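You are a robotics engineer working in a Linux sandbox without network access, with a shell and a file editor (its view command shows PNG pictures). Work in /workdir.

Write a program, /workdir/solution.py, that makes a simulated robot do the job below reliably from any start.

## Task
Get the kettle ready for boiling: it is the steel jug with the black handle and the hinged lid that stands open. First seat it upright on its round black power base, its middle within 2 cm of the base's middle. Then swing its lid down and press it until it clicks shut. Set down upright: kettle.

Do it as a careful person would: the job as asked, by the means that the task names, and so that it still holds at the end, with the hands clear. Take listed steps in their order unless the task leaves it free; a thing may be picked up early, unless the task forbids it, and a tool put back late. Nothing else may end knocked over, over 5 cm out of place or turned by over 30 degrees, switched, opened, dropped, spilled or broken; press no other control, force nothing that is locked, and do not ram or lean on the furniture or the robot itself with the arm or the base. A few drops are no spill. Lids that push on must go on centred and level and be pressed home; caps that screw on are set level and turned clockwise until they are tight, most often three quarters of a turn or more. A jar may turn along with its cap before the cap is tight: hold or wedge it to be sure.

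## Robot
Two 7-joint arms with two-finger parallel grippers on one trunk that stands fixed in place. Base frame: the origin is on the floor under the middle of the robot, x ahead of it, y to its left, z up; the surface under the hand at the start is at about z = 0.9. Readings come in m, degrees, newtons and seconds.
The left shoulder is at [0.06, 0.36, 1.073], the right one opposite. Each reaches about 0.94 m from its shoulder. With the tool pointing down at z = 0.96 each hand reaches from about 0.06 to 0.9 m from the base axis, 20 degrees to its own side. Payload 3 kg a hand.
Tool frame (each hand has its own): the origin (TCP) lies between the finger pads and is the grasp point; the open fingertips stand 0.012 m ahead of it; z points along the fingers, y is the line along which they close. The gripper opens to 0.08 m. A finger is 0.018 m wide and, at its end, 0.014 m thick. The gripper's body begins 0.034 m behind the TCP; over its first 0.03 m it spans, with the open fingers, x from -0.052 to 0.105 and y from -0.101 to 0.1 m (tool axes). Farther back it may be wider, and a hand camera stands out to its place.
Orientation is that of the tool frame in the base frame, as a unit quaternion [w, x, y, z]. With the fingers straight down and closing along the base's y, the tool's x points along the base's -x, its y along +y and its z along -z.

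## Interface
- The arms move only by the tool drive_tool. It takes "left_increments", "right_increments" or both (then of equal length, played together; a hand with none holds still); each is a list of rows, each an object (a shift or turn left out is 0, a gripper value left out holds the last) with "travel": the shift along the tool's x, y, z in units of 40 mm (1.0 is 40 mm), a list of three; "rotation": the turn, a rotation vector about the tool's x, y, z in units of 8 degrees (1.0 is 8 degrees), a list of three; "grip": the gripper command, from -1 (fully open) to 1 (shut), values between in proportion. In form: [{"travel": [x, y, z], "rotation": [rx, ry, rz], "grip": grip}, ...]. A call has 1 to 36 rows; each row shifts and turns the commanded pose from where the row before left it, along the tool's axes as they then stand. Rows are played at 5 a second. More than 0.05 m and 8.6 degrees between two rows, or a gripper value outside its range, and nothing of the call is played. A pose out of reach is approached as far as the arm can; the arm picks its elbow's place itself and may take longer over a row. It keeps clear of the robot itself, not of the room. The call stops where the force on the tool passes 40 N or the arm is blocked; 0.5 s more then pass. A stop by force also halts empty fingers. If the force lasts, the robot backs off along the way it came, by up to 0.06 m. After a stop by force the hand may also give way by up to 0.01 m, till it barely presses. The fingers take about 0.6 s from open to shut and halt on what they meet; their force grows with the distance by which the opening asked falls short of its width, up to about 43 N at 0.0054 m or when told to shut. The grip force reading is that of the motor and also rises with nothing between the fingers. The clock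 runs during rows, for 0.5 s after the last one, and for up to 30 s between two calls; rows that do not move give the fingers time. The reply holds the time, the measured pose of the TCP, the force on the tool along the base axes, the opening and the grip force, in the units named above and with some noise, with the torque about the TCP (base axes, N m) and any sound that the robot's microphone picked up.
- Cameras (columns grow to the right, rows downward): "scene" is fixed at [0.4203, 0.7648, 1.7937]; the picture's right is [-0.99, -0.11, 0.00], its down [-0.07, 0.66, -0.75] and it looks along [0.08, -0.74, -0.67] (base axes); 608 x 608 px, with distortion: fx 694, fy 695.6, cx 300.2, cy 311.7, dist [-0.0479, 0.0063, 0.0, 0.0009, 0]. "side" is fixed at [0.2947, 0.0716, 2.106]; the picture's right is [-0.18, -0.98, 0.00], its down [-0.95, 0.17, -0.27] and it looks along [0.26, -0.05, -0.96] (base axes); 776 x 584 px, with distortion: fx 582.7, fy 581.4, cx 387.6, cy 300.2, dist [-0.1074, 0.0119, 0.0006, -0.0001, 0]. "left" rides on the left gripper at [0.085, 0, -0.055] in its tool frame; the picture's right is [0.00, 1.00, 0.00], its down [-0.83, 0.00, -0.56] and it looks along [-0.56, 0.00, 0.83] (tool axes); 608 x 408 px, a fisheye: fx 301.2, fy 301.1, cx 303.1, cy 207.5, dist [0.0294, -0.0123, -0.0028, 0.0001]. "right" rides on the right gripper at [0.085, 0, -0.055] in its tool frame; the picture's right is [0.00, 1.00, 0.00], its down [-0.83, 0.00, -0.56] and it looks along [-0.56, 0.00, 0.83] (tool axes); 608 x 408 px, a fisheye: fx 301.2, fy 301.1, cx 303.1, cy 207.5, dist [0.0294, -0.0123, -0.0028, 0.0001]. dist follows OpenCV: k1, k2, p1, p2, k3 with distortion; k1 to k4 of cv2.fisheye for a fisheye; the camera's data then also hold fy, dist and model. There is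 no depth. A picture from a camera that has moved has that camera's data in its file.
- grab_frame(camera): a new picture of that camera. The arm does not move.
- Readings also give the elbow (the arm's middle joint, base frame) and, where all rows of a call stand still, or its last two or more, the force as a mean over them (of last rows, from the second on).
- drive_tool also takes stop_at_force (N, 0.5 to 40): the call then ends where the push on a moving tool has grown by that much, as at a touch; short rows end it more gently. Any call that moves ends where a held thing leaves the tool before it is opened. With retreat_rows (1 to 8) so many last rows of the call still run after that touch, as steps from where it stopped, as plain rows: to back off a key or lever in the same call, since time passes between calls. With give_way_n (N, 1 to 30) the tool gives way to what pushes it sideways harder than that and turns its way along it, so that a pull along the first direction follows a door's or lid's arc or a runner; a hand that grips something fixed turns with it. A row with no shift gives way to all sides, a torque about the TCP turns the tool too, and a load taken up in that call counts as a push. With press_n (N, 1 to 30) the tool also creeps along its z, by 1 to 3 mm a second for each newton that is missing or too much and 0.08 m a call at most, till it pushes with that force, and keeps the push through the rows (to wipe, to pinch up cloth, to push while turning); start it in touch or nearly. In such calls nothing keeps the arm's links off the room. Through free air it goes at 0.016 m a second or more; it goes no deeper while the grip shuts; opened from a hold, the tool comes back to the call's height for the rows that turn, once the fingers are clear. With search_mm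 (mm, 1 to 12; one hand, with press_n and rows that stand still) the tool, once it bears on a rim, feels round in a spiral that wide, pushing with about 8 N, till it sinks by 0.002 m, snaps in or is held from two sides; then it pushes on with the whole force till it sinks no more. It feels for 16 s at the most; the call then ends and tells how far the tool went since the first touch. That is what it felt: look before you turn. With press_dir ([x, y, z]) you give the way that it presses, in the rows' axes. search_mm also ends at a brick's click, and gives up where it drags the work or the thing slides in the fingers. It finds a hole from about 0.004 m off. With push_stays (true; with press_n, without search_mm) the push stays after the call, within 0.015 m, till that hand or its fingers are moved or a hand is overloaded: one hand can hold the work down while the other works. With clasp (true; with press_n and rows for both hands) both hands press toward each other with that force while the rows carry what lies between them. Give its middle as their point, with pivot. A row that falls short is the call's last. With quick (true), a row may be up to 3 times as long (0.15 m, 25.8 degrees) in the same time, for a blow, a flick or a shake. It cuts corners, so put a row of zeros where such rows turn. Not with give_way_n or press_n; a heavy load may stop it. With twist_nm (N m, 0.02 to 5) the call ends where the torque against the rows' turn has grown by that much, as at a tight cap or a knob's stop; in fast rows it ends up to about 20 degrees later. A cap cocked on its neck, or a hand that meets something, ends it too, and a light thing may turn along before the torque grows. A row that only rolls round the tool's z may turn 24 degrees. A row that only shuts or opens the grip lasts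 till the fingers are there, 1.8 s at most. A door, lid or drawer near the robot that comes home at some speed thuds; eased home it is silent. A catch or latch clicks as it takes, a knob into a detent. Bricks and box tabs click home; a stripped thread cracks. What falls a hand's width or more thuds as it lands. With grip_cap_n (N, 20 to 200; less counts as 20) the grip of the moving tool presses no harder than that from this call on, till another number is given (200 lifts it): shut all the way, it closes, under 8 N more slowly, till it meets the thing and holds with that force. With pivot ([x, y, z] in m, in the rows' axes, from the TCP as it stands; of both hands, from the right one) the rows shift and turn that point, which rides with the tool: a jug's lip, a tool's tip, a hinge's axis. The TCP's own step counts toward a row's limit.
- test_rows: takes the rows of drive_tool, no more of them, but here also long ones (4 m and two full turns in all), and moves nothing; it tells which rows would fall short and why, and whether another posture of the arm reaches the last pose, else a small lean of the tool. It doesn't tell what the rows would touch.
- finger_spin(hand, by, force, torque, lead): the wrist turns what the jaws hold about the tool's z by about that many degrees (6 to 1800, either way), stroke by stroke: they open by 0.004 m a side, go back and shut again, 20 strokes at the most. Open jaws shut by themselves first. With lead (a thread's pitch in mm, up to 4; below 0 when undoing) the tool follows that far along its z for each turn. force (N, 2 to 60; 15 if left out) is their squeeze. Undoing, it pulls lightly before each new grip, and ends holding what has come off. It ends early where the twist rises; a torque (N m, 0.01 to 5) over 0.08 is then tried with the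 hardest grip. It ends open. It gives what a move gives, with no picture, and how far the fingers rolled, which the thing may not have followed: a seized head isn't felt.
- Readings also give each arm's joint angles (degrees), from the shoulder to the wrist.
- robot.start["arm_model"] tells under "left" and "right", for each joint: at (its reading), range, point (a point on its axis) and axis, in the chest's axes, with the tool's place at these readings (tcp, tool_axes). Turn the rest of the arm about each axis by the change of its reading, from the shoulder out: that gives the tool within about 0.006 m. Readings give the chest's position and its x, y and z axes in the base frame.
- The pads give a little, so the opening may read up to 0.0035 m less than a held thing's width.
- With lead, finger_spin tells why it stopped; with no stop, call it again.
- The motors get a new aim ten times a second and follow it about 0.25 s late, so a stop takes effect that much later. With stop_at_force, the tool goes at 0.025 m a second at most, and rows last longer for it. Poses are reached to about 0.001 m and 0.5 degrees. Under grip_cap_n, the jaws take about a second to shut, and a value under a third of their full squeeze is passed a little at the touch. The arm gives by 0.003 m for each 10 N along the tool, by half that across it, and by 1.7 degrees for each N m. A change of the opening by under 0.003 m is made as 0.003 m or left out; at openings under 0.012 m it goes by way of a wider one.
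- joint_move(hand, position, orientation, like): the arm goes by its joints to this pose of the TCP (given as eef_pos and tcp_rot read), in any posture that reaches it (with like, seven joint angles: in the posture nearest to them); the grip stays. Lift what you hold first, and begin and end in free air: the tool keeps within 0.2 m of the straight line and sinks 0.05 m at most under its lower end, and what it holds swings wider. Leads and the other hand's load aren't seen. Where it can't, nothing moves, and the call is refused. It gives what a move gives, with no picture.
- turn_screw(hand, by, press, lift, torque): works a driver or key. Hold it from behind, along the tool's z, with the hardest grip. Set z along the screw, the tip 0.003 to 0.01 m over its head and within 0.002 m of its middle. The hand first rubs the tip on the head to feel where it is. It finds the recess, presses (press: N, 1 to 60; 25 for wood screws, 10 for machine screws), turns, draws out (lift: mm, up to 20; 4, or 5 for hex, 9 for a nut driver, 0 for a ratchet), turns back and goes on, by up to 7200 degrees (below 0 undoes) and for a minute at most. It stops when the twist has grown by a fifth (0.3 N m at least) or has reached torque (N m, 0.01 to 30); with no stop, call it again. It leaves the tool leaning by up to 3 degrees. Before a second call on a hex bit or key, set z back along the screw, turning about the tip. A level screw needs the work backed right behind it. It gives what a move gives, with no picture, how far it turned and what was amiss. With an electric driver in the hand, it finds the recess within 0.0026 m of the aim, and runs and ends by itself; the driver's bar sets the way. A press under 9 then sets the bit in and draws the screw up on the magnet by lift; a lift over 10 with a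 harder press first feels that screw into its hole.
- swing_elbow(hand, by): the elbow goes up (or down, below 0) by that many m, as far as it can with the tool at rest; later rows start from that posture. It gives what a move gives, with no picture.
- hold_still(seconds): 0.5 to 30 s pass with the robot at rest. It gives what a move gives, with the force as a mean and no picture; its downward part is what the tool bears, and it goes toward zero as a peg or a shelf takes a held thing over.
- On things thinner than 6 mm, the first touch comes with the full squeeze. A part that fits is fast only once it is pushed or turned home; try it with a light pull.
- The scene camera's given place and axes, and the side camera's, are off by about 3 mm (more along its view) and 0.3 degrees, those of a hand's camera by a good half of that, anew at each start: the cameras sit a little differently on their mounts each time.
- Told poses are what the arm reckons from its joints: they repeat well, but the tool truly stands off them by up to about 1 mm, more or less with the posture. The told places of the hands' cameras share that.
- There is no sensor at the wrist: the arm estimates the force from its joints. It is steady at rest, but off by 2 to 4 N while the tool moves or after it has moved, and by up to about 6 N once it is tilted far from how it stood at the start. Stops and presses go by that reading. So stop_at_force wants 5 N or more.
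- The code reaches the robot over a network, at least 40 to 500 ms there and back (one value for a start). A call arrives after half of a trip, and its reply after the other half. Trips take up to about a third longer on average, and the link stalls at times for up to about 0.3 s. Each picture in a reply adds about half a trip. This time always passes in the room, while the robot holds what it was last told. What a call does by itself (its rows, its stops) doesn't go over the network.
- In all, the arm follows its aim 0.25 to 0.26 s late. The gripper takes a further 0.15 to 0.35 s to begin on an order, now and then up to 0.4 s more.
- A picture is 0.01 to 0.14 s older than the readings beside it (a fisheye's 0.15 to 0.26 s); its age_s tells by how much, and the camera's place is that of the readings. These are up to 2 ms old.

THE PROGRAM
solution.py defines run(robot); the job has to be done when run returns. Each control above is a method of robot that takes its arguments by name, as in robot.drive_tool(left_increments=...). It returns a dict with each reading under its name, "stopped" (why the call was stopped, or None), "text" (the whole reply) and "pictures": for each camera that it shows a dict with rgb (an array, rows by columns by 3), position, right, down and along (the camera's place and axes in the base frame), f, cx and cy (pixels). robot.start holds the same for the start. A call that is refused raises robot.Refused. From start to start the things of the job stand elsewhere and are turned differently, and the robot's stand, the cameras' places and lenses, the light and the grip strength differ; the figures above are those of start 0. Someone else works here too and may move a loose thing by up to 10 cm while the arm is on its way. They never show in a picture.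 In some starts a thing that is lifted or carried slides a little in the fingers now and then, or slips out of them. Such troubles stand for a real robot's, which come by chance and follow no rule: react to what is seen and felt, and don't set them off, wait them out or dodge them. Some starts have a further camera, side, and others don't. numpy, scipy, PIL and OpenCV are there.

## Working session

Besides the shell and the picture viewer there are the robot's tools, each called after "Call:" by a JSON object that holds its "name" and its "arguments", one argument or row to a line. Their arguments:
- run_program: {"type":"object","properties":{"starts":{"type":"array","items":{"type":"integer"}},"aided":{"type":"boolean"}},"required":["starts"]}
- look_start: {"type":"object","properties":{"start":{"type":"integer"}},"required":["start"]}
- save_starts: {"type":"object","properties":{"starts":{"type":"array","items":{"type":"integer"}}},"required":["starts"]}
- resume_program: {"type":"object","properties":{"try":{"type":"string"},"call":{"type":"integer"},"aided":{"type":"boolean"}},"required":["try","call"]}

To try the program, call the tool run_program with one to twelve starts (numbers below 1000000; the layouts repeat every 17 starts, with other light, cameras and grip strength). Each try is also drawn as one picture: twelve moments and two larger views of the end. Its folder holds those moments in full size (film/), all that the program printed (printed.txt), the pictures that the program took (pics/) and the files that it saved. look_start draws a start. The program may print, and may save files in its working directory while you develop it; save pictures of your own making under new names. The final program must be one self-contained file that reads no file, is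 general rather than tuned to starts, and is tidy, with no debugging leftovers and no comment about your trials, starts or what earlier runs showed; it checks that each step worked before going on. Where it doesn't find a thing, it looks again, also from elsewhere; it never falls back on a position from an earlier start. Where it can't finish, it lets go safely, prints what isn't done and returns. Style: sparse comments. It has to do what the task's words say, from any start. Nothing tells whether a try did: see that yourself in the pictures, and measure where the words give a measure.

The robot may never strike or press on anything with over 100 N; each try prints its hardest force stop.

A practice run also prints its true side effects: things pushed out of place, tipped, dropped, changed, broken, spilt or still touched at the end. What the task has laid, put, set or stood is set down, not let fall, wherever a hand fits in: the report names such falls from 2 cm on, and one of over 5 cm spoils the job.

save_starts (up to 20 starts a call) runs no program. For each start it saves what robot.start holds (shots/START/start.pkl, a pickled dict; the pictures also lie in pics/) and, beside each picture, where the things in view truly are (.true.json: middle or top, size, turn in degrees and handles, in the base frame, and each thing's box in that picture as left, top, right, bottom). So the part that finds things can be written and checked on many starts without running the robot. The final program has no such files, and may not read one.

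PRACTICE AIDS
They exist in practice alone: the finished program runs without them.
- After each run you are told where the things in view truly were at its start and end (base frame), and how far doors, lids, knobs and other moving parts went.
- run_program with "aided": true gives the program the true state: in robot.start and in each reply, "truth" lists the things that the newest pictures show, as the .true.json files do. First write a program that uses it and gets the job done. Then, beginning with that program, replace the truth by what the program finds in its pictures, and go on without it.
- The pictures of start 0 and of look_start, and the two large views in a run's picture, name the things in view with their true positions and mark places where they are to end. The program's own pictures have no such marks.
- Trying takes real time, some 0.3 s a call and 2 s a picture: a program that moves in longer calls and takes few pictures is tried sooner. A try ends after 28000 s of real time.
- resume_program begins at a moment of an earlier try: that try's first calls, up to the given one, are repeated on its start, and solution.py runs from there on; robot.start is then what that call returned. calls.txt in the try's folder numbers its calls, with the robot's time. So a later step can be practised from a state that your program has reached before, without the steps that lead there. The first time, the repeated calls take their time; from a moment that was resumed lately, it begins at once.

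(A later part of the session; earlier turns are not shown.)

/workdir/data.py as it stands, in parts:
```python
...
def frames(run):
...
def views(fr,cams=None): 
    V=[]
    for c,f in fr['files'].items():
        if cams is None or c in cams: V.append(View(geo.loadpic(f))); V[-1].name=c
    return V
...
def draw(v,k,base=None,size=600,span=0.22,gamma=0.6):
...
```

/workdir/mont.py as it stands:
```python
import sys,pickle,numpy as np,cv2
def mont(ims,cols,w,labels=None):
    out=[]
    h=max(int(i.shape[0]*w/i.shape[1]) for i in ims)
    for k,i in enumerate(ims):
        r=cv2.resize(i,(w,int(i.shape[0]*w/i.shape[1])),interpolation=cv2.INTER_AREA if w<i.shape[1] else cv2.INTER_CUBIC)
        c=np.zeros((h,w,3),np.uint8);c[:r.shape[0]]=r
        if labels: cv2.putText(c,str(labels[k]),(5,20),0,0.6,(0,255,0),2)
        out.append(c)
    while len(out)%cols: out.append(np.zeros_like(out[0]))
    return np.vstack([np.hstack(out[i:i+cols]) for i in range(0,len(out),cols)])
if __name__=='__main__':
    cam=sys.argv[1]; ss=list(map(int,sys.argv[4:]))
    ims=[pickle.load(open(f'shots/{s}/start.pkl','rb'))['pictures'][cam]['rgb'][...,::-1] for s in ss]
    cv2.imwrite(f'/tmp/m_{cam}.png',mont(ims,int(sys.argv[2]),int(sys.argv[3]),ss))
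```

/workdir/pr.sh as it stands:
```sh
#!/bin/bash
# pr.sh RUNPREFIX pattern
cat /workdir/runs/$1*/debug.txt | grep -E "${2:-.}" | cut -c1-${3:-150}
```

Call:
{"name": "run_program", "arguments": {
  "starts": [300,301,302,303,304,305]
}}

```text
start 300: the program ran to its end; ended at 138 s after 102 calls; force stops 0; side effects: none; picture: runs/013_start300/film.png
truly, at the start (base frame, m): kettle middle [0.504, 0.141, 0.998], turned -90.0 degrees; kettle base middle [0.734, -0.235, 0.911], turned -65.0 degrees; kettle lid middle [0.505, 0.119, 1.156], turned to 82.0 degrees (shut 0.0, open 82.0); vacuum jug stopper middle [0.7, 0.055, 1.128], turned -90.0 degrees; sixth sliding hook middle [0.847, -0.18, 1.317], slid to 0.0 (shut -0.025, open 0.025); pot holder ring middle [0.836, 0.3, 1.277], turned -90.0 degrees; second sliding hook middle [0.847, 0.3, 1.317], slid to -0.0 (shut -0.025, open 0.025); seventh sliding hook middle [0.847, -0.27, 1.317], slid to 0.0 (shut -0.025, open 0.025); first sliding hook middle [0.847, 0.42, 1.317], slid to 0.0 (shut -0.025, open 0.025); mug middle [0.837, 0.024, 1.246], turned -90.0 degrees; third sliding hook middle [0.847, 0.125, 1.317], slid to -0.0 (shut -0.025, open 0.025); glass cupboard door middle [0.57, 0.116, 1.764], turned to 0.0 degrees (shut 0.0, open 100.0); last sliding hook middle [0.847, -0.36, 1.317], slid to 0.0 (shut -0.025, open 0.025); mug middle [0.837, 0.129, 1.246], turned -90.0 degrees; corkscrew middle [0.837, -0.36, 1.206], turned -90.0 degrees
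truly, at the end (base frame, m): kettle middle [0.718, -0.267, 1.017], turned -140.0 degrees; kettle base middle [0.752, -0.245, 0.911], turned -70.0 degrees; kettle lid middle [0.733, -0.255, 1.12], turned to -0.0 degrees (shut 0.0, open 82.0); vacuum jug stopper middle [0.7, 0.055, 1.128], turned -90.0 degrees; last sliding hook middle [0.847, -0.36, 1.317], slid to 0.0 (shut -0.025, open 0.025); corkscrew middle [0.837, -0.36, 1.206], turned -90.0 degrees; seventh sliding hook middle [0.847, -0.27, 1.317], slid to 0.0 (shut -0.025, open 0.025); third sliding hook middle [0.847, 0.125, 1.317], slid to -0.0 (shut -0.025, open 0.025); right corkscrew wing middle [0.837, -0.382, 1.168], turned to -0.0 degrees (shut 0.0, open 130.0); left corkscrew wing middle [0.837, -0.338, 1.168], turned to -0.0 degrees (shut 0.0, open 130.0); corkscrew frame middle [0.837, -0.36, 1.166], slid to -0.0 (shut 0.0, open 0.03); mug middle [0.837, 0.129, 1.246], turned -90.0 degrees; pot holder ring middle [0.836, 0.3, 1.277], turned -90.0 degrees; second sliding hook middle [0.847, 0.3, 1.317], slid to -0.0 (shut -0.025, open 0.025); glass cupboard door middle [0.57, 0.116, 1.764], turned to 0.0 degrees (shut 0.0, open 100.0); sixth sliding hook middle [0.847, -0.18, 1.317], slid to 0.0 (shut -0.025, open 0.025)
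truly, parts that move: kettle lid turns from 0 (shut) to 82 (open) degrees: 82 at the start, -0 to 82 on the way, -0 at the end; sixth sliding hook slides from -25 (shut) to 25 (open) mm: 0 at the start, 0 to 0 on the way, 0 at the end; second sliding hook slides from -25 (shut) to 25 (open) mm: -0 at the start, -0 to -0 on the way, -0 at the end; seventh sliding hook slides from -25 (shut) to 25 (open) mm: 0 at the start, 0 to 0 on the way, 0 at the end; first sliding hook slides from -25 (shut) to 25 (open) mm: 0 at the start, 0 to 0 on the way, 0 at the end; third sliding hook slides from -25 (shut) to 25 (open) mm: -0 at the start, -0 to -0 on the way, -0 at the end; glass cupboard door turns from 0 (shut) to 100 (open) degrees: 0 at the start, 0 to 0 on the way, 0 at the end; last sliding hook slides from -25 (shut) to 25 (open) mm: 0 at the start, 0 to 0 on the way, 0 at the end
The kettle is seated on its base and its lid has clicked shut.

start 301: the program ran to its end; ended at 130 s after 76 calls; force stops 0; side effects: none; picture: runs/013_start301/film.png
truly, at the start (base frame, m): kettle middle [0.575, 0.243, 0.998], turned -90.0 degrees; kettle base middle [0.72, -0.284, 0.911], turned 178.0 degrees; kettle lid middle [0.576, 0.221, 1.156], turned to 82.0 degrees (shut 0.0, open 82.0); snaps glass middle [0.8, 0.04, 1.509], turned -92.0 degrees; snaps glass middle [0.804, 0.108, 1.509], turned -104.0 degrees; snaps glass middle [0.802, 0.251, 1.509], turned -90.0 degrees; snaps glass middle [0.801, 0.183, 1.509], turned -84.0 degrees; kettle switch middle [0.478, 0.219, 0.922], turned to 0.0 degrees (shut 0.0, open 14.0)
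truly, at the end (base frame, m): kettle middle [0.696, -0.303, 1.014], turned -144.0 degrees; kettle base middle [0.72, -0.284, 0.911], turned 178.0 degrees; kettle lid middle [0.719, -0.286, 1.115], turned to -0.0 degrees (shut 0.0, open 82.0); snaps glass middle [0.801, 0.183, 1.509], turned -84.0 degrees; snaps glass middle [0.802, 0.251, 1.509], turned -90.0 degrees; snaps glass middle [0.804, 0.108, 1.509], turned -104.0 degrees; snaps glass middle [0.8, 0.04, 1.509], turned -92.0 degrees; vacuum jug stopper middle [0.8, 0.155, 1.128], turned -90.0 degrees; kettle switch middle [0.619, -0.239, 0.938], turned to 0.0 degrees (shut 0.0, open 14.0)
truly, parts that move: kettle lid turns from 0 (shut) to 82 (open) degrees: 82 at the start, -0 to 82 on the way, -0 at the end; kettle switch turns from 0 (shut) to 14 (open) degrees: 0 at the start, 0 to 0 on the way, 0 at the end; third sliding hook slides from -25 (shut) to 25 (open) mm: -0 at the start, -0 to -0 on the way, -0 at the end; fourth sliding hook slides from -25 (shut) to 25 (open) mm: -0 at the start, -0 to -0 on the way, -0 at the end; left corkscrew wing turns from 0 (shut) to 130 (open) degrees: -0 at the start, -0 to -0 on the way, -0 at the end; corkscrew frame slides from 0 (shut) to 30 (open) mm: -0 at the start, -0 to -0 on the way, -0 at the end; right corkscrew wing turns from 0 (shut) to 130 (open) degrees: -0 at the start, -0 to -0 on the way, -0 at the end; tap spout turns from -50 (shut) to 50 (open) degrees: 0 at the start, 0 to 0 on the way, 0 at the end
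The kettle is seated on its base and its lid has clicked shut.

start 302: the program ran to its end; ended at 122 s after 78 calls; force stops 0; side effects: none; picture: runs/013_start302/film.png
truly, at the start (base frame, m): kettle middle [0.516, -0.166, 0.998], turned -90.0 degrees; kettle base middle [0.756, -0.301, 0.911], turned 83.0 degrees; kettle lid middle [0.517, -0.187, 1.156], turned to 82.0 degrees (shut 0.0, open 82.0); snaps glass middle [0.75, 0.04, 1.509], turned -92.0 degrees; snaps glass middle [0.754, 0.108, 1.509], turned -104.0 degrees; vacuum jug stopper middle [0.75, 0.155, 1.128], turned -90.0 degrees; mug middle [0.887, 0.124, 1.246], turned -90.0 degrees; tap spout middle [0.787, -0.59, 1.062], turned to 0.0 degrees (shut -50.0, open 50.0); vacuum jug middle [0.75, 0.178, 1.008], turned -90.0 degrees; mug middle [0.887, 0.229, 1.246], turned -90.0 degrees; third sliding hook middle [0.897, 0.225, 1.317], slid to -0.0 (shut -0.025, open 0.025); sixth sliding hook middle [0.897, -0.08, 1.317], slid to 0.0 (shut -0.025, open 0.025)
truly, at the end (base frame, m): kettle middle [0.729, -0.318, 1.014], turned -145.0 degrees; kettle base middle [0.756, -0.301, 0.911], turned 83.0 degrees; kettle lid middle [0.752, -0.302, 1.115], turned to -0.0 degrees (shut 0.0, open 82.0); snaps glass middle [0.754, 0.108, 1.509], turned -104.0 degrees; snaps glass middle [0.75, 0.04, 1.509], turned -92.0 degrees; vacuum jug stopper middle [0.75, 0.155, 1.128], turned -90.0 degrees
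truly, parts that move: kettle lid turns from 0 (shut) to 82 (open) degrees: 82 at the start, -0 to 82 on the way, -0 at the end; tap spout turns from -50 (shut) to 50 (open) degrees: 0 at the start, 0 to 0 on the way, 0 at the end; third sliding hook slides from -25 (shut) to 25 (open) mm: -0 at the start, -0 to -0 on the way, -0 at the end; sixth sliding hook slides from -25 (shut) to 25 (open) mm: 0 at the start, 0 to 0 on the way, 0 at the end; kettle switch turns from 0 (shut) to 14 (open) degrees: 0 at the start, 0 to 0 on the way, 0 at the end; right corkscrew wing turns from 0 (shut) to 130 (open) degrees: -0 at the start, -0 to -0 on the way, -0 at the end; corkscrew frame slides from 0 (shut) to 30 (open) mm: -0 at the start, -0 to -0 on the way, -0 at the end; hot tap turns from 0 (shut) to 90 (open) degrees: 0 at the start, 0 to 0 on the way, 0 at the end
The kettle is seated on its base and its lid has clicked shut.

start 303: the program ran to its end; ended at 159 s after 98 calls; force stops 0; side effects: none; picture: runs/013_start303/film.png
truly, at the start (base frame, m): kettle middle [0.634, 0.205, 0.998], turned -90.0 degrees; kettle base middle [0.854, -0.004, 0.911], turned -3.0 degrees; kettle lid middle [0.635, 0.183, 1.156], turned to 82.0 degrees (shut 0.0, open 82.0); snaps glass middle [0.802, 0.301, 1.509], turned -90.0 degrees; snaps glass middle [0.801, 0.233, 1.509], turned -84.0 degrees; snaps glass middle [0.804, 0.158, 1.509], turned -104.0 degrees; vacuum jug stopper middle [0.8, 0.205, 1.128], turned -90.0 degrees
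truly, at the end (base frame, m): kettle middle [0.833, -0.026, 1.014], turned -125.0 degrees; kettle base middle [0.854, -0.004, 0.911], turned -3.0 degrees; kettle lid middle [0.849, -0.004, 1.115], turned to -0.0 degrees (shut 0.0, open 82.0); snaps glass middle [0.802, 0.301, 1.509], turned -90.0 degrees; snaps glass middle [0.801, 0.233, 1.509], turned -84.0 degrees
truly, parts that move: kettle lid turns from 0 (shut) to 82 (open) degrees: 82 at the start, -0 to 82 on the way, -0 at the end; kettle switch turns from 0 (shut) to 14 (open) degrees: 0 at the start, 0 to 0 on the way, 0 at the end; left corkscrew wing turns from 0 (shut) to 130 (open) degrees: -0 at the start, -0 to -0 on the way, -0 at the end; corkscrew frame slides from 0 (shut) to 30 (open) mm: -0 at the start, -0 to -0 on the way, -0 at the end; right corkscrew wing turns from 0 (shut) to 130 (open) degrees: -0 at the start, -0 to -0 on the way, -0 at the end; third sliding hook slides from -25 (shut) to 25 (open) mm: -0 at the start, -0 to -0 on the way, -0 at the end; seventh sliding hook slides from -25 (shut) to 25 (open) mm: 0 at the start, 0 to 0 on the way, 0 at the end; sixth sliding hook slides from -25 (shut) to 25 (open) mm: 0 at the start, 0 to 0 on the way, 0 at the end
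The kettle is seated on its base and its lid has clicked shut.

start 304: the program ran to its end; ended at 114 s after 84 calls; force stops 0; side effects: none; picture: runs/013_start304/film.png
truly, at the start (base frame, m): kettle middle [0.505, 0.164, 0.998], turned -90.0 degrees; kettle base middle [0.877, -0.229, 0.916], turned -13.0 degrees; kettle lid middle [0.506, 0.142, 1.156], turned to 82.0 degrees (shut 0.0, open 82.0); snaps glass middle [0.849, 0.39, 1.509], turned -98.0 degrees; snaps glass middle [0.853, 0.321, 1.509], turned -87.0 degrees; snaps glass middle [0.852, 0.251, 1.509], turned -90.0 degrees; snaps glass middle [0.851, 0.183, 1.509], turned -84.0 degrees
truly, at the end (base frame, m): kettle middle [0.854, -0.26, 1.02], turned -141.0 degrees; kettle base middle [0.877, -0.229, 0.916], turned -13.0 degrees; kettle lid middle [0.873, -0.257, 1.123], turned to -0.0 degrees (shut 0.0, open 82.0)
truly, parts that move: kettle lid turns from 0 (shut) to 82 (open) degrees: 82 at the start, -0 to 82 on the way, -0 at the end; kettle switch turns from 0 (shut) to 14 (open) degrees: 0 at the start, 0 to 0 on the way, -0 at the end; dishwasher dial turns from 0 (shut) to 120 (open) degrees: 0 at the start, 0 to 0 on the way, 0 at the end; right corkscrew wing turns from 0 (shut) to 130 (open) degrees: -0 at the start, -0 to -0 on the way, -0 at the end; corkscrew frame slides from 0 (shut) to 30 (open) mm: -0 at the start, -0 to -0 on the way, -0 at the end; left corkscrew wing turns from 0 (shut) to 130 (open) degrees: -0 at the start, -0 to -0 on the way, -0 at the end; tap spout turns from -50 (shut) to 50 (open) degrees: 0 at the start, 0 to 0 on the way, 0 at the end; hot tap turns from 0 (shut) to 90 (open) degrees: 0 at the start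, 0 to 0 on the way, 0 at the end
The kettle is seated on its base and its lid has clicked shut.

start 305: the program ran to its end; ended at 105 s after 77 calls; force stops 0; side effects: none; picture: runs/013_start305/film.png
truly, at the start (base frame, m): kettle middle [0.503, -0.144, 0.998], turned -90.0 degrees; kettle base middle [0.792, -0.27, 0.911], turned -91.0 degrees; kettle lid middle [0.504, -0.166, 1.156], turned to 82.0 degrees (shut 0.0, open 82.0); vacuum jug stopper middle [0.75, 0.105, 1.128], turned -90.0 degrees; mug middle [0.887, 0.074, 1.246], turned -90.0 degrees; fifth sliding hook middle [0.897, -0.01, 1.317], slid to 0.0 (shut -0.025, open 0.025); vacuum jug middle [0.75, 0.128, 1.008], turned -90.0 degrees; mug middle [0.887, 0.179, 1.246], turned -90.0 degrees
truly, at the end (base frame, m): kettle middle [0.766, -0.289, 1.014], turned -143.0 degrees; kettle base middle [0.792, -0.27, 0.911], turned -91.0 degrees; kettle lid middle [0.789, -0.273, 1.115], turned to -0.0 degrees (shut 0.0, open 82.0); vacuum jug stopper middle [0.75, 0.105, 1.128], turned -90.0 degrees
truly, parts that move: kettle lid turns from 0 (shut) to 82 (open) degrees: 82 at the start, -0 to 82 on the way, -0 at the end; fifth sliding hook slides from -25 (shut) to 25 (open) mm: 0 at the start, 0 to 0 on the way, 0 at the end; kettle switch turns from 0 (shut) to 14 (open) degrees: 0 at the start, 0 to 0 on the way, 0 at the end; corkscrew frame slides from 0 (shut) to 30 (open) mm: -0 at the start, -0 to -0 on the way, -0 at the end; right corkscrew wing turns from 0 (shut) to 130 (open) degrees: -0 at the start, -0 to -0 on the way, -0 at the end; left corkscrew wing turns from 0 (shut) to 130 (open) degrees: -0 at the start, -0 to -0 on the way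, -0 at the end; tap spout turns from -50 (shut) to 50 (open) degrees: 0 at the start, 0 to 0 on the way, 0 at the end; hot tap turns from 0 (shut) to 90 (open) degrees: 0 at the start, 0 to 0 on the way, 0 at the end
The kettle is seated on its base and its lid has clicked shut.
```

```bash
cd /workdir; for r in 300 303; do echo == $r; ./pr.sh 013_start$r "held|base|kettle|off|hold \[|SET|stopped" 100 | tail -n +7; done; grep -h "hold \[" runs/013_start30[1245]/debug.txt
```

```text
== 300
   held [0.5073 0.1774 0.9321] yaw -90.0 tilt 1.3 lid 81 s90 0.69
   hold [ 0.103  -0.0008  0.1455] [0.  5.1 0.1]
  r move_held<carry 35.9 [0.506 0.074 1.077] e 1 0 F [  5   4 -10] q 8,12,22,128,114,72,34
  r move_held<carry 38.5 [ 0.501 -0.048  1.075] e 1 1 F [  5   5 -10] q 0,1,16,143,112,80,34
  r move_held<carry 41.2 [ 0.496 -0.17   1.076] e 0 0 F [  5   6 -10] q -8,-6,7,151,104,88,34
  r move_held<carry 44.0 [ 0.493 -0.291  1.076] e 1 0 F [  5   6 -10] q -17,-7,-3,152,93,94,34
   held [ 0.5303 -0.1945  0.9297] yaw -110.3 tilt 0.5 lid 81 s172 0.75
   hold [ 0.1029 -0.0009  0.1458] [-0.1  5.3  0.2]
   base [ 0.7341 -0.2333] s62 0.79
  r move_held<seat 51.7 [ 0.493 -0.29   1.093] e 1 0 F [  6   4 -12] q -17,-10,-3,152,93,94,38
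  r move_held<seat 53.9 [ 0.573 -0.298  1.093] e 1 0 F [  3   5 -10] q -14,-5,0,146,110,81,36
  r move_held<seat 56.0 [ 0.655 -0.3    1.093] e 1 0 F [  4   4 -10] q -10,2,4,137,128,68,31
   held [ 0.7344 -0.2352  0.9466] yaw -139.9 tilt 0.2 lid 81 s142 0.74
   hold [ 0.1038 -0.002   0.1459] [-0.1  5.7  0.2]
   base [ 0.7357 -0.2351] s21 0.72
      ! drive_tool stopped in row 9 (right hand): the force on the tool changed by as much as was as
   held [ 0.7419 -0.2357  0.9229] yaw -139.6 tilt 2.2 lid 81 s150 0.76
   hold [ 0.1038 -0.0021  0.1459] [-0.4  5.2  0.4]
   base [ 0.7463 -0.2418] s19 0.61
   off 0.009711962276869105
  r move_held<seat 75.7 [ 0.662 -0.301  1.089] e 4 2 F [  4   5 -11] q -10,3,4,136,127,66,33
  r move_held<seat 76.6 [ 0.665 -0.306  1.094] e 1 0 F [  4   5 -11] q -10,3,3,136,128,68,31
   held [ 0.7477 -0.2422  0.9477] yaw -140.7 tilt 0.4 lid 80 s145 0.77
   hold [ 0.1036 -0.0021  0.1462] [-0.4  5.3  0.6]
   base [ 0.7465 -0.2423] s19 0.71
      ! drive_tool stopped in row 12 (right hand): the force on the tool changed by as much as was a
   held [ 0.7498 -0.2414  0.9216] yaw -140.5 tilt 1.6 lid 81 s145 0.79
   hold [ 0.1042 -0.0018  0.1457] [-0.5  5.3  0.9]
   base [ 0.7533 -0.2453] s19 0.58
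   off 0.0065474366475498915
   kettle [ 0.7512 -0.2403  0.9229] yaw -140.0 tilt 5.7 lid 80 s185 0.80
   base [ 0.7539 -0.2455] s32 0.73
   off 0.010203267770828653
   kettle [ 0.7508 -0.244   0.9197] yaw -140.2 tilt 5.1 lid 82 s87 0.67
      ! drive_tool stopped in row 13 (right hand): the force on the tool changed by as much as was a
   kettle [ 0.7508 -0.2432  0.9207] yaw -140.1 tilt 5.2 lid 0 s159 0.74
   base [ 0.7533 -0.2469] s27 0.73
   off 0.009662891066474241
== 303
   held [0.6743 0.2369 0.9309] yaw -110.2 tilt 1.5 lid 82 s99 0.71
   hold [ 0.1035 -0.0055  0.1458] [-2.3  3.9 21. ]
  r move_held<carry 40.4 [0.634 0.141 1.077] e 1 1 F [ -3   2 -13] q 10,35,25,96,104,62,45
  r move_held<carry 43.8 [0.601 0.026 1.073] e 4 2 F [  0   4 -13] q -1,26,22,110,94,80,44
  r move_held<carry 47.4 [ 0.568 -0.087  1.075] e 1 1 F [  0   3 -13] q -10,21,18,116,82,96,46
  r move_held<carry 49.3 [ 0.623 -0.093  1.075] e 1 0 F [ -1   3 -13] q -9,27,17,107,82,93,49
   held [0.643  0.0079 0.9281] yaw -98.3 tilt 0.5 lid 80 s105 0.69
   hold [ 0.1039 -0.0055  0.1468] [-2.3  4.2 21.7]
   base [ 0.8442 -0.0008] s18 0.72
  r move_held<seat 56.1 [ 0.623 -0.094  1.094] e 1 0 F [ -2   4 -13] q -10,25,17,107,83,94,51
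  r move_held<seat 58.2 [ 0.7   -0.09   1.094] e 1 0 F [ -2   4 -14] q -8,30,17,100,92,82,52
  r move_held<seat 60.7 [ 0.779 -0.082  1.094] e 1 0 F [ -1   3 -12] q -2,35,14,90,101,70,52
   held [ 0.8415 -0.0044  0.9449] yaw -125.1 tilt 1.8 lid 82 s72 0.65
   hold [ 0.1033 -0.0061  0.1455] [-2.1  6.2 21.5]
   base [0.8454 0.0004] s10 0.64
      ! drive_tool stopped in row 15 (right hand): the force on the tool changed by as much as was a
   held [0.8467 0.0011 0.9164] yaw -125.6 tilt 0.9 lid 82 s64 0.72
   hold [ 0.103  -0.0065  0.1455] [-2.2  5.3 21.7]
   base [ 0.854  -0.0071] s5 0.47
   off 0.011019321943435346
  r move_held<seat 78.3 [ 0.781 -0.079  1.09 ] e 2 1 F [ -1   3 -14] q -3,37,15,90,101,70,51
  r move_held<seat 79.4 [ 0.789 -0.086  1.093] e 1 0 F [ -1   4 -14] q -3,37,14,88,102,70,52
   held [ 0.8537 -0.0089  0.9468] yaw -126.1 tilt 0.7 lid 82 s49 0.64
   hold [ 0.1023 -0.0067  0.1449] [-2.1  5.9 21.6]
   base [0.8435 0.0008] s12 0.68
  r move_held<seat 84.1 [ 0.788 -0.088  1.091] e 1 0 F [  0   4 -14] q -3,37,15,89,102,70,51
  r move_held<seat 85.4 [ 0.778 -0.078  1.092] e 1 1 F [ -1   4 -13] q -3,36,15,90,102,70,50
   held [0.8441 0.001  0.9466] yaw -125.6 tilt 0.3 lid 82 s62 0.63
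   hold [ 0.1032 -0.0063  0.1453] [-2.1  6.5 21.7]
   base [ 0.8547 -0.007 ] s5 0.45
  r move_held<seat 90.1 [ 0.779 -0.079  1.092] e 0 0 F [  0   4 -14] q -3,36,15,90,102,70,50
  r move_held<seat 91.2 [ 0.788 -0.087  1.093] e 1 0 F [ -2   3 -12] q -4,37,15,89,102,71,50
   held [ 0.8541 -0.0059  0.9471] yaw -125.9 tilt 0.4 lid 82 s65 0.67
   hold [ 0.1033 -0.0061  0.1455] [-2.1  6.4 21.7]
   base [ 0.8459 -0.0006] s10 0.66
      ! drive_tool stopped in row 15 (right hand): the force on the tool changed by as much as was a
   held [0.8465 0.0021 0.9166] yaw -126.3 tilt 1.2 lid 82 s65 0.68
   hold [ 0.1029 -0.0063  0.1454] [-2.1  5.8 21.9]
   base [ 0.8438 -0.001 ] s10 0.61
   off 0.004104629795553884
   kettle [ 0.8481 -0.      0.9154] yaw -124.3 tilt 0.1 lid 81 s88 0.63
   base [ 0.8524 -0.0042] s9 0.61
   off 0.006015728899402808
   kettle [ 0.8458 -0.      0.912 ] yaw -124.7 tilt 1.2 lid 82 s74 0.59
      ! drive_tool stopped in row 12 (right hand): the force on the tool changed by as much as was a
   kettle [0.848  0.0014 0.913 ] yaw -125.2 tilt 0.6 lid 1 s102 0.57
   base [ 0.852  -0.0012] s7 0.38
   off 0.004711623086377058
   hold [ 0.1024 -0.0008  0.145 ] [0.3 5.  0.4]
   hold [ 0.1011 -0.0005  0.1468] [1.6 7.6 0.2]
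   hold [ 0.1008 -0.0011  0.1464] [1.4 9.2 0.5]
   hold [ 0.1011 -0.0008  0.1466] [1.3 8.8 0.3]
   hold [ 0.1042 -0.0006  0.1454] [-0.2  5.1  0.2]
   hold [ 0.1026 -0.0003  0.1456] [-0.5  5.9  0.5]
   hold [0.1038 0.0001 0.1449] [-0.4  6.3  1. ]
   hold [0.1036 0.0004 0.1453] [-0.4  6.3  0.8]
   hold [ 0.1027 -0.0001  0.1449] [-0.4  5.6  0.1]
   hold [ 0.1026 -0.0007  0.1448] [-0.7  5.6  0.6]
   hold [ 0.103  -0.0003  0.1446] [-0.6  5.9  0.8]
   hold [ 0.1029 -0.0007  0.1447] [-0.6  5.9  1.1]
   hold [0.1031 0.0007 0.1455] [-0.3  5.4 -0.2]
   hold [0.1018 0.0015 0.1449] [-0.1  5.6  0.3]
   hold [0.1017 0.0009 0.1447] [-0.2  6.   0.4]
   hold [0.1019 0.0013 0.1446] [-0.1  5.9  0.5]
```

View /workdir/runs/013_start303/film.png

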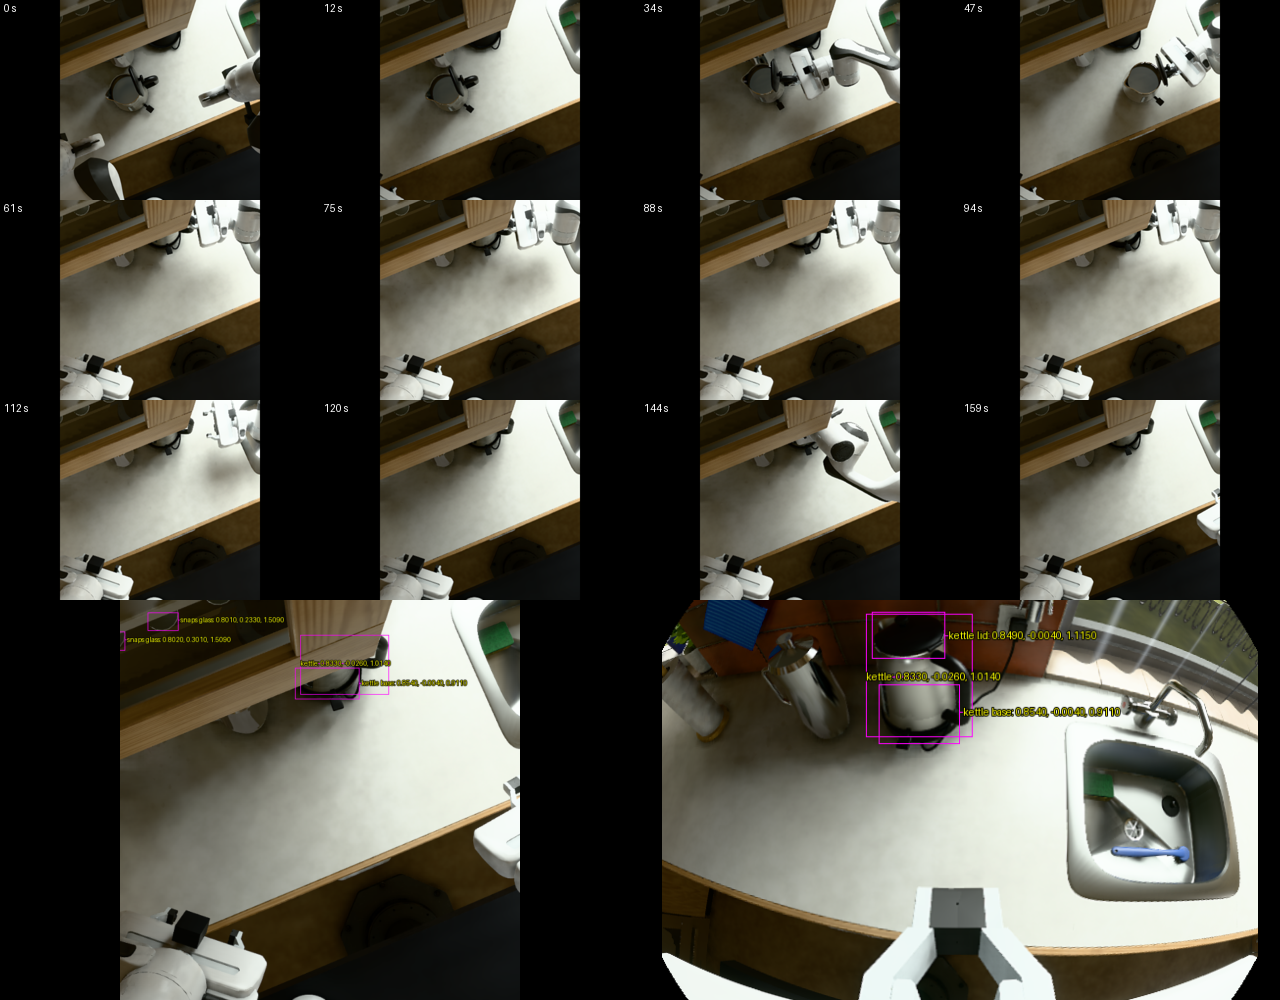

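```bash
cd /workdir && python - <<'E'
from data import *
from mont import mont
F=frames('013_start303')
for i,f in enumerate(F[:9]): print(i,f['n'],f['stage'],list(f['files']))
ims=[];nm=[]
b=np.array([0.854,-0.004,0.9])
for i in (0,6,7):
    for v in views(F[i]): ims.append(draw(v,None,b,span=0.2,size=450)); nm.append(f'{i} {v.name}')
cv2.imwrite('/tmp/c.png',mont(ims,3,450,nm))
E
./pr.sh 013_start303 "base \[|kettle \[" | head -7; sed -n 18,28p runs/013_start303/calls.txt
```

```text
0 001 survey<attempt ['right', 'left', 'scene']
1 011 unmoved<take ['right', 'left']
2 015 unmoved<take ['right', 'left']
3 018 unmoved<take ['right', 'left']
4 023 unmoved<take ['right', 'left']
5 029 see_held<check_hold ['right', 'left']
6 040 see_held<check_hold ['right', 'left', 'scene']
7 048 see_held<check_hold ['right', 'left', 'scene']
8 057 see_held<seat ['right', 'left', 'scene']
   kettle [0.6305 0.2354 0.9001] yaw -89.9 tilt 0.0 lid 81 s140 0.67
   base [ 0.8501 -0.0054] s23 0.80
   kettle [0.6292 0.2378 0.8934] yaw -89.9 tilt 2.2 lid 82 s59 0.68
   kettle [0.6313 0.2375 0.8992] yaw -89.7 tilt 0.1 lid 82 s122 0.77
   kettle [0.6314 0.2372 0.8993] yaw -89.8 tilt 0.1 lid 82 s125 0.76
   kettle [0.6307 0.2397 0.8994] yaw -89.4 tilt 0.1 lid 81 s83 0.67
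   base [ 0.8442 -0.0008] s18 0.72
18 29.9 s hold_still
19 30.4 s grab_frame
20 31.0 s grab_frame
21 34.1 s drive_tool
22 36.4 s drive_tool
23 37.8 s hold_still
24 38.2 s grab_frame
25 38.9 s grab_frame
26 40.4 s drive_tool
27 43.8 s drive_tool
28 47.4 s drive_tool
```

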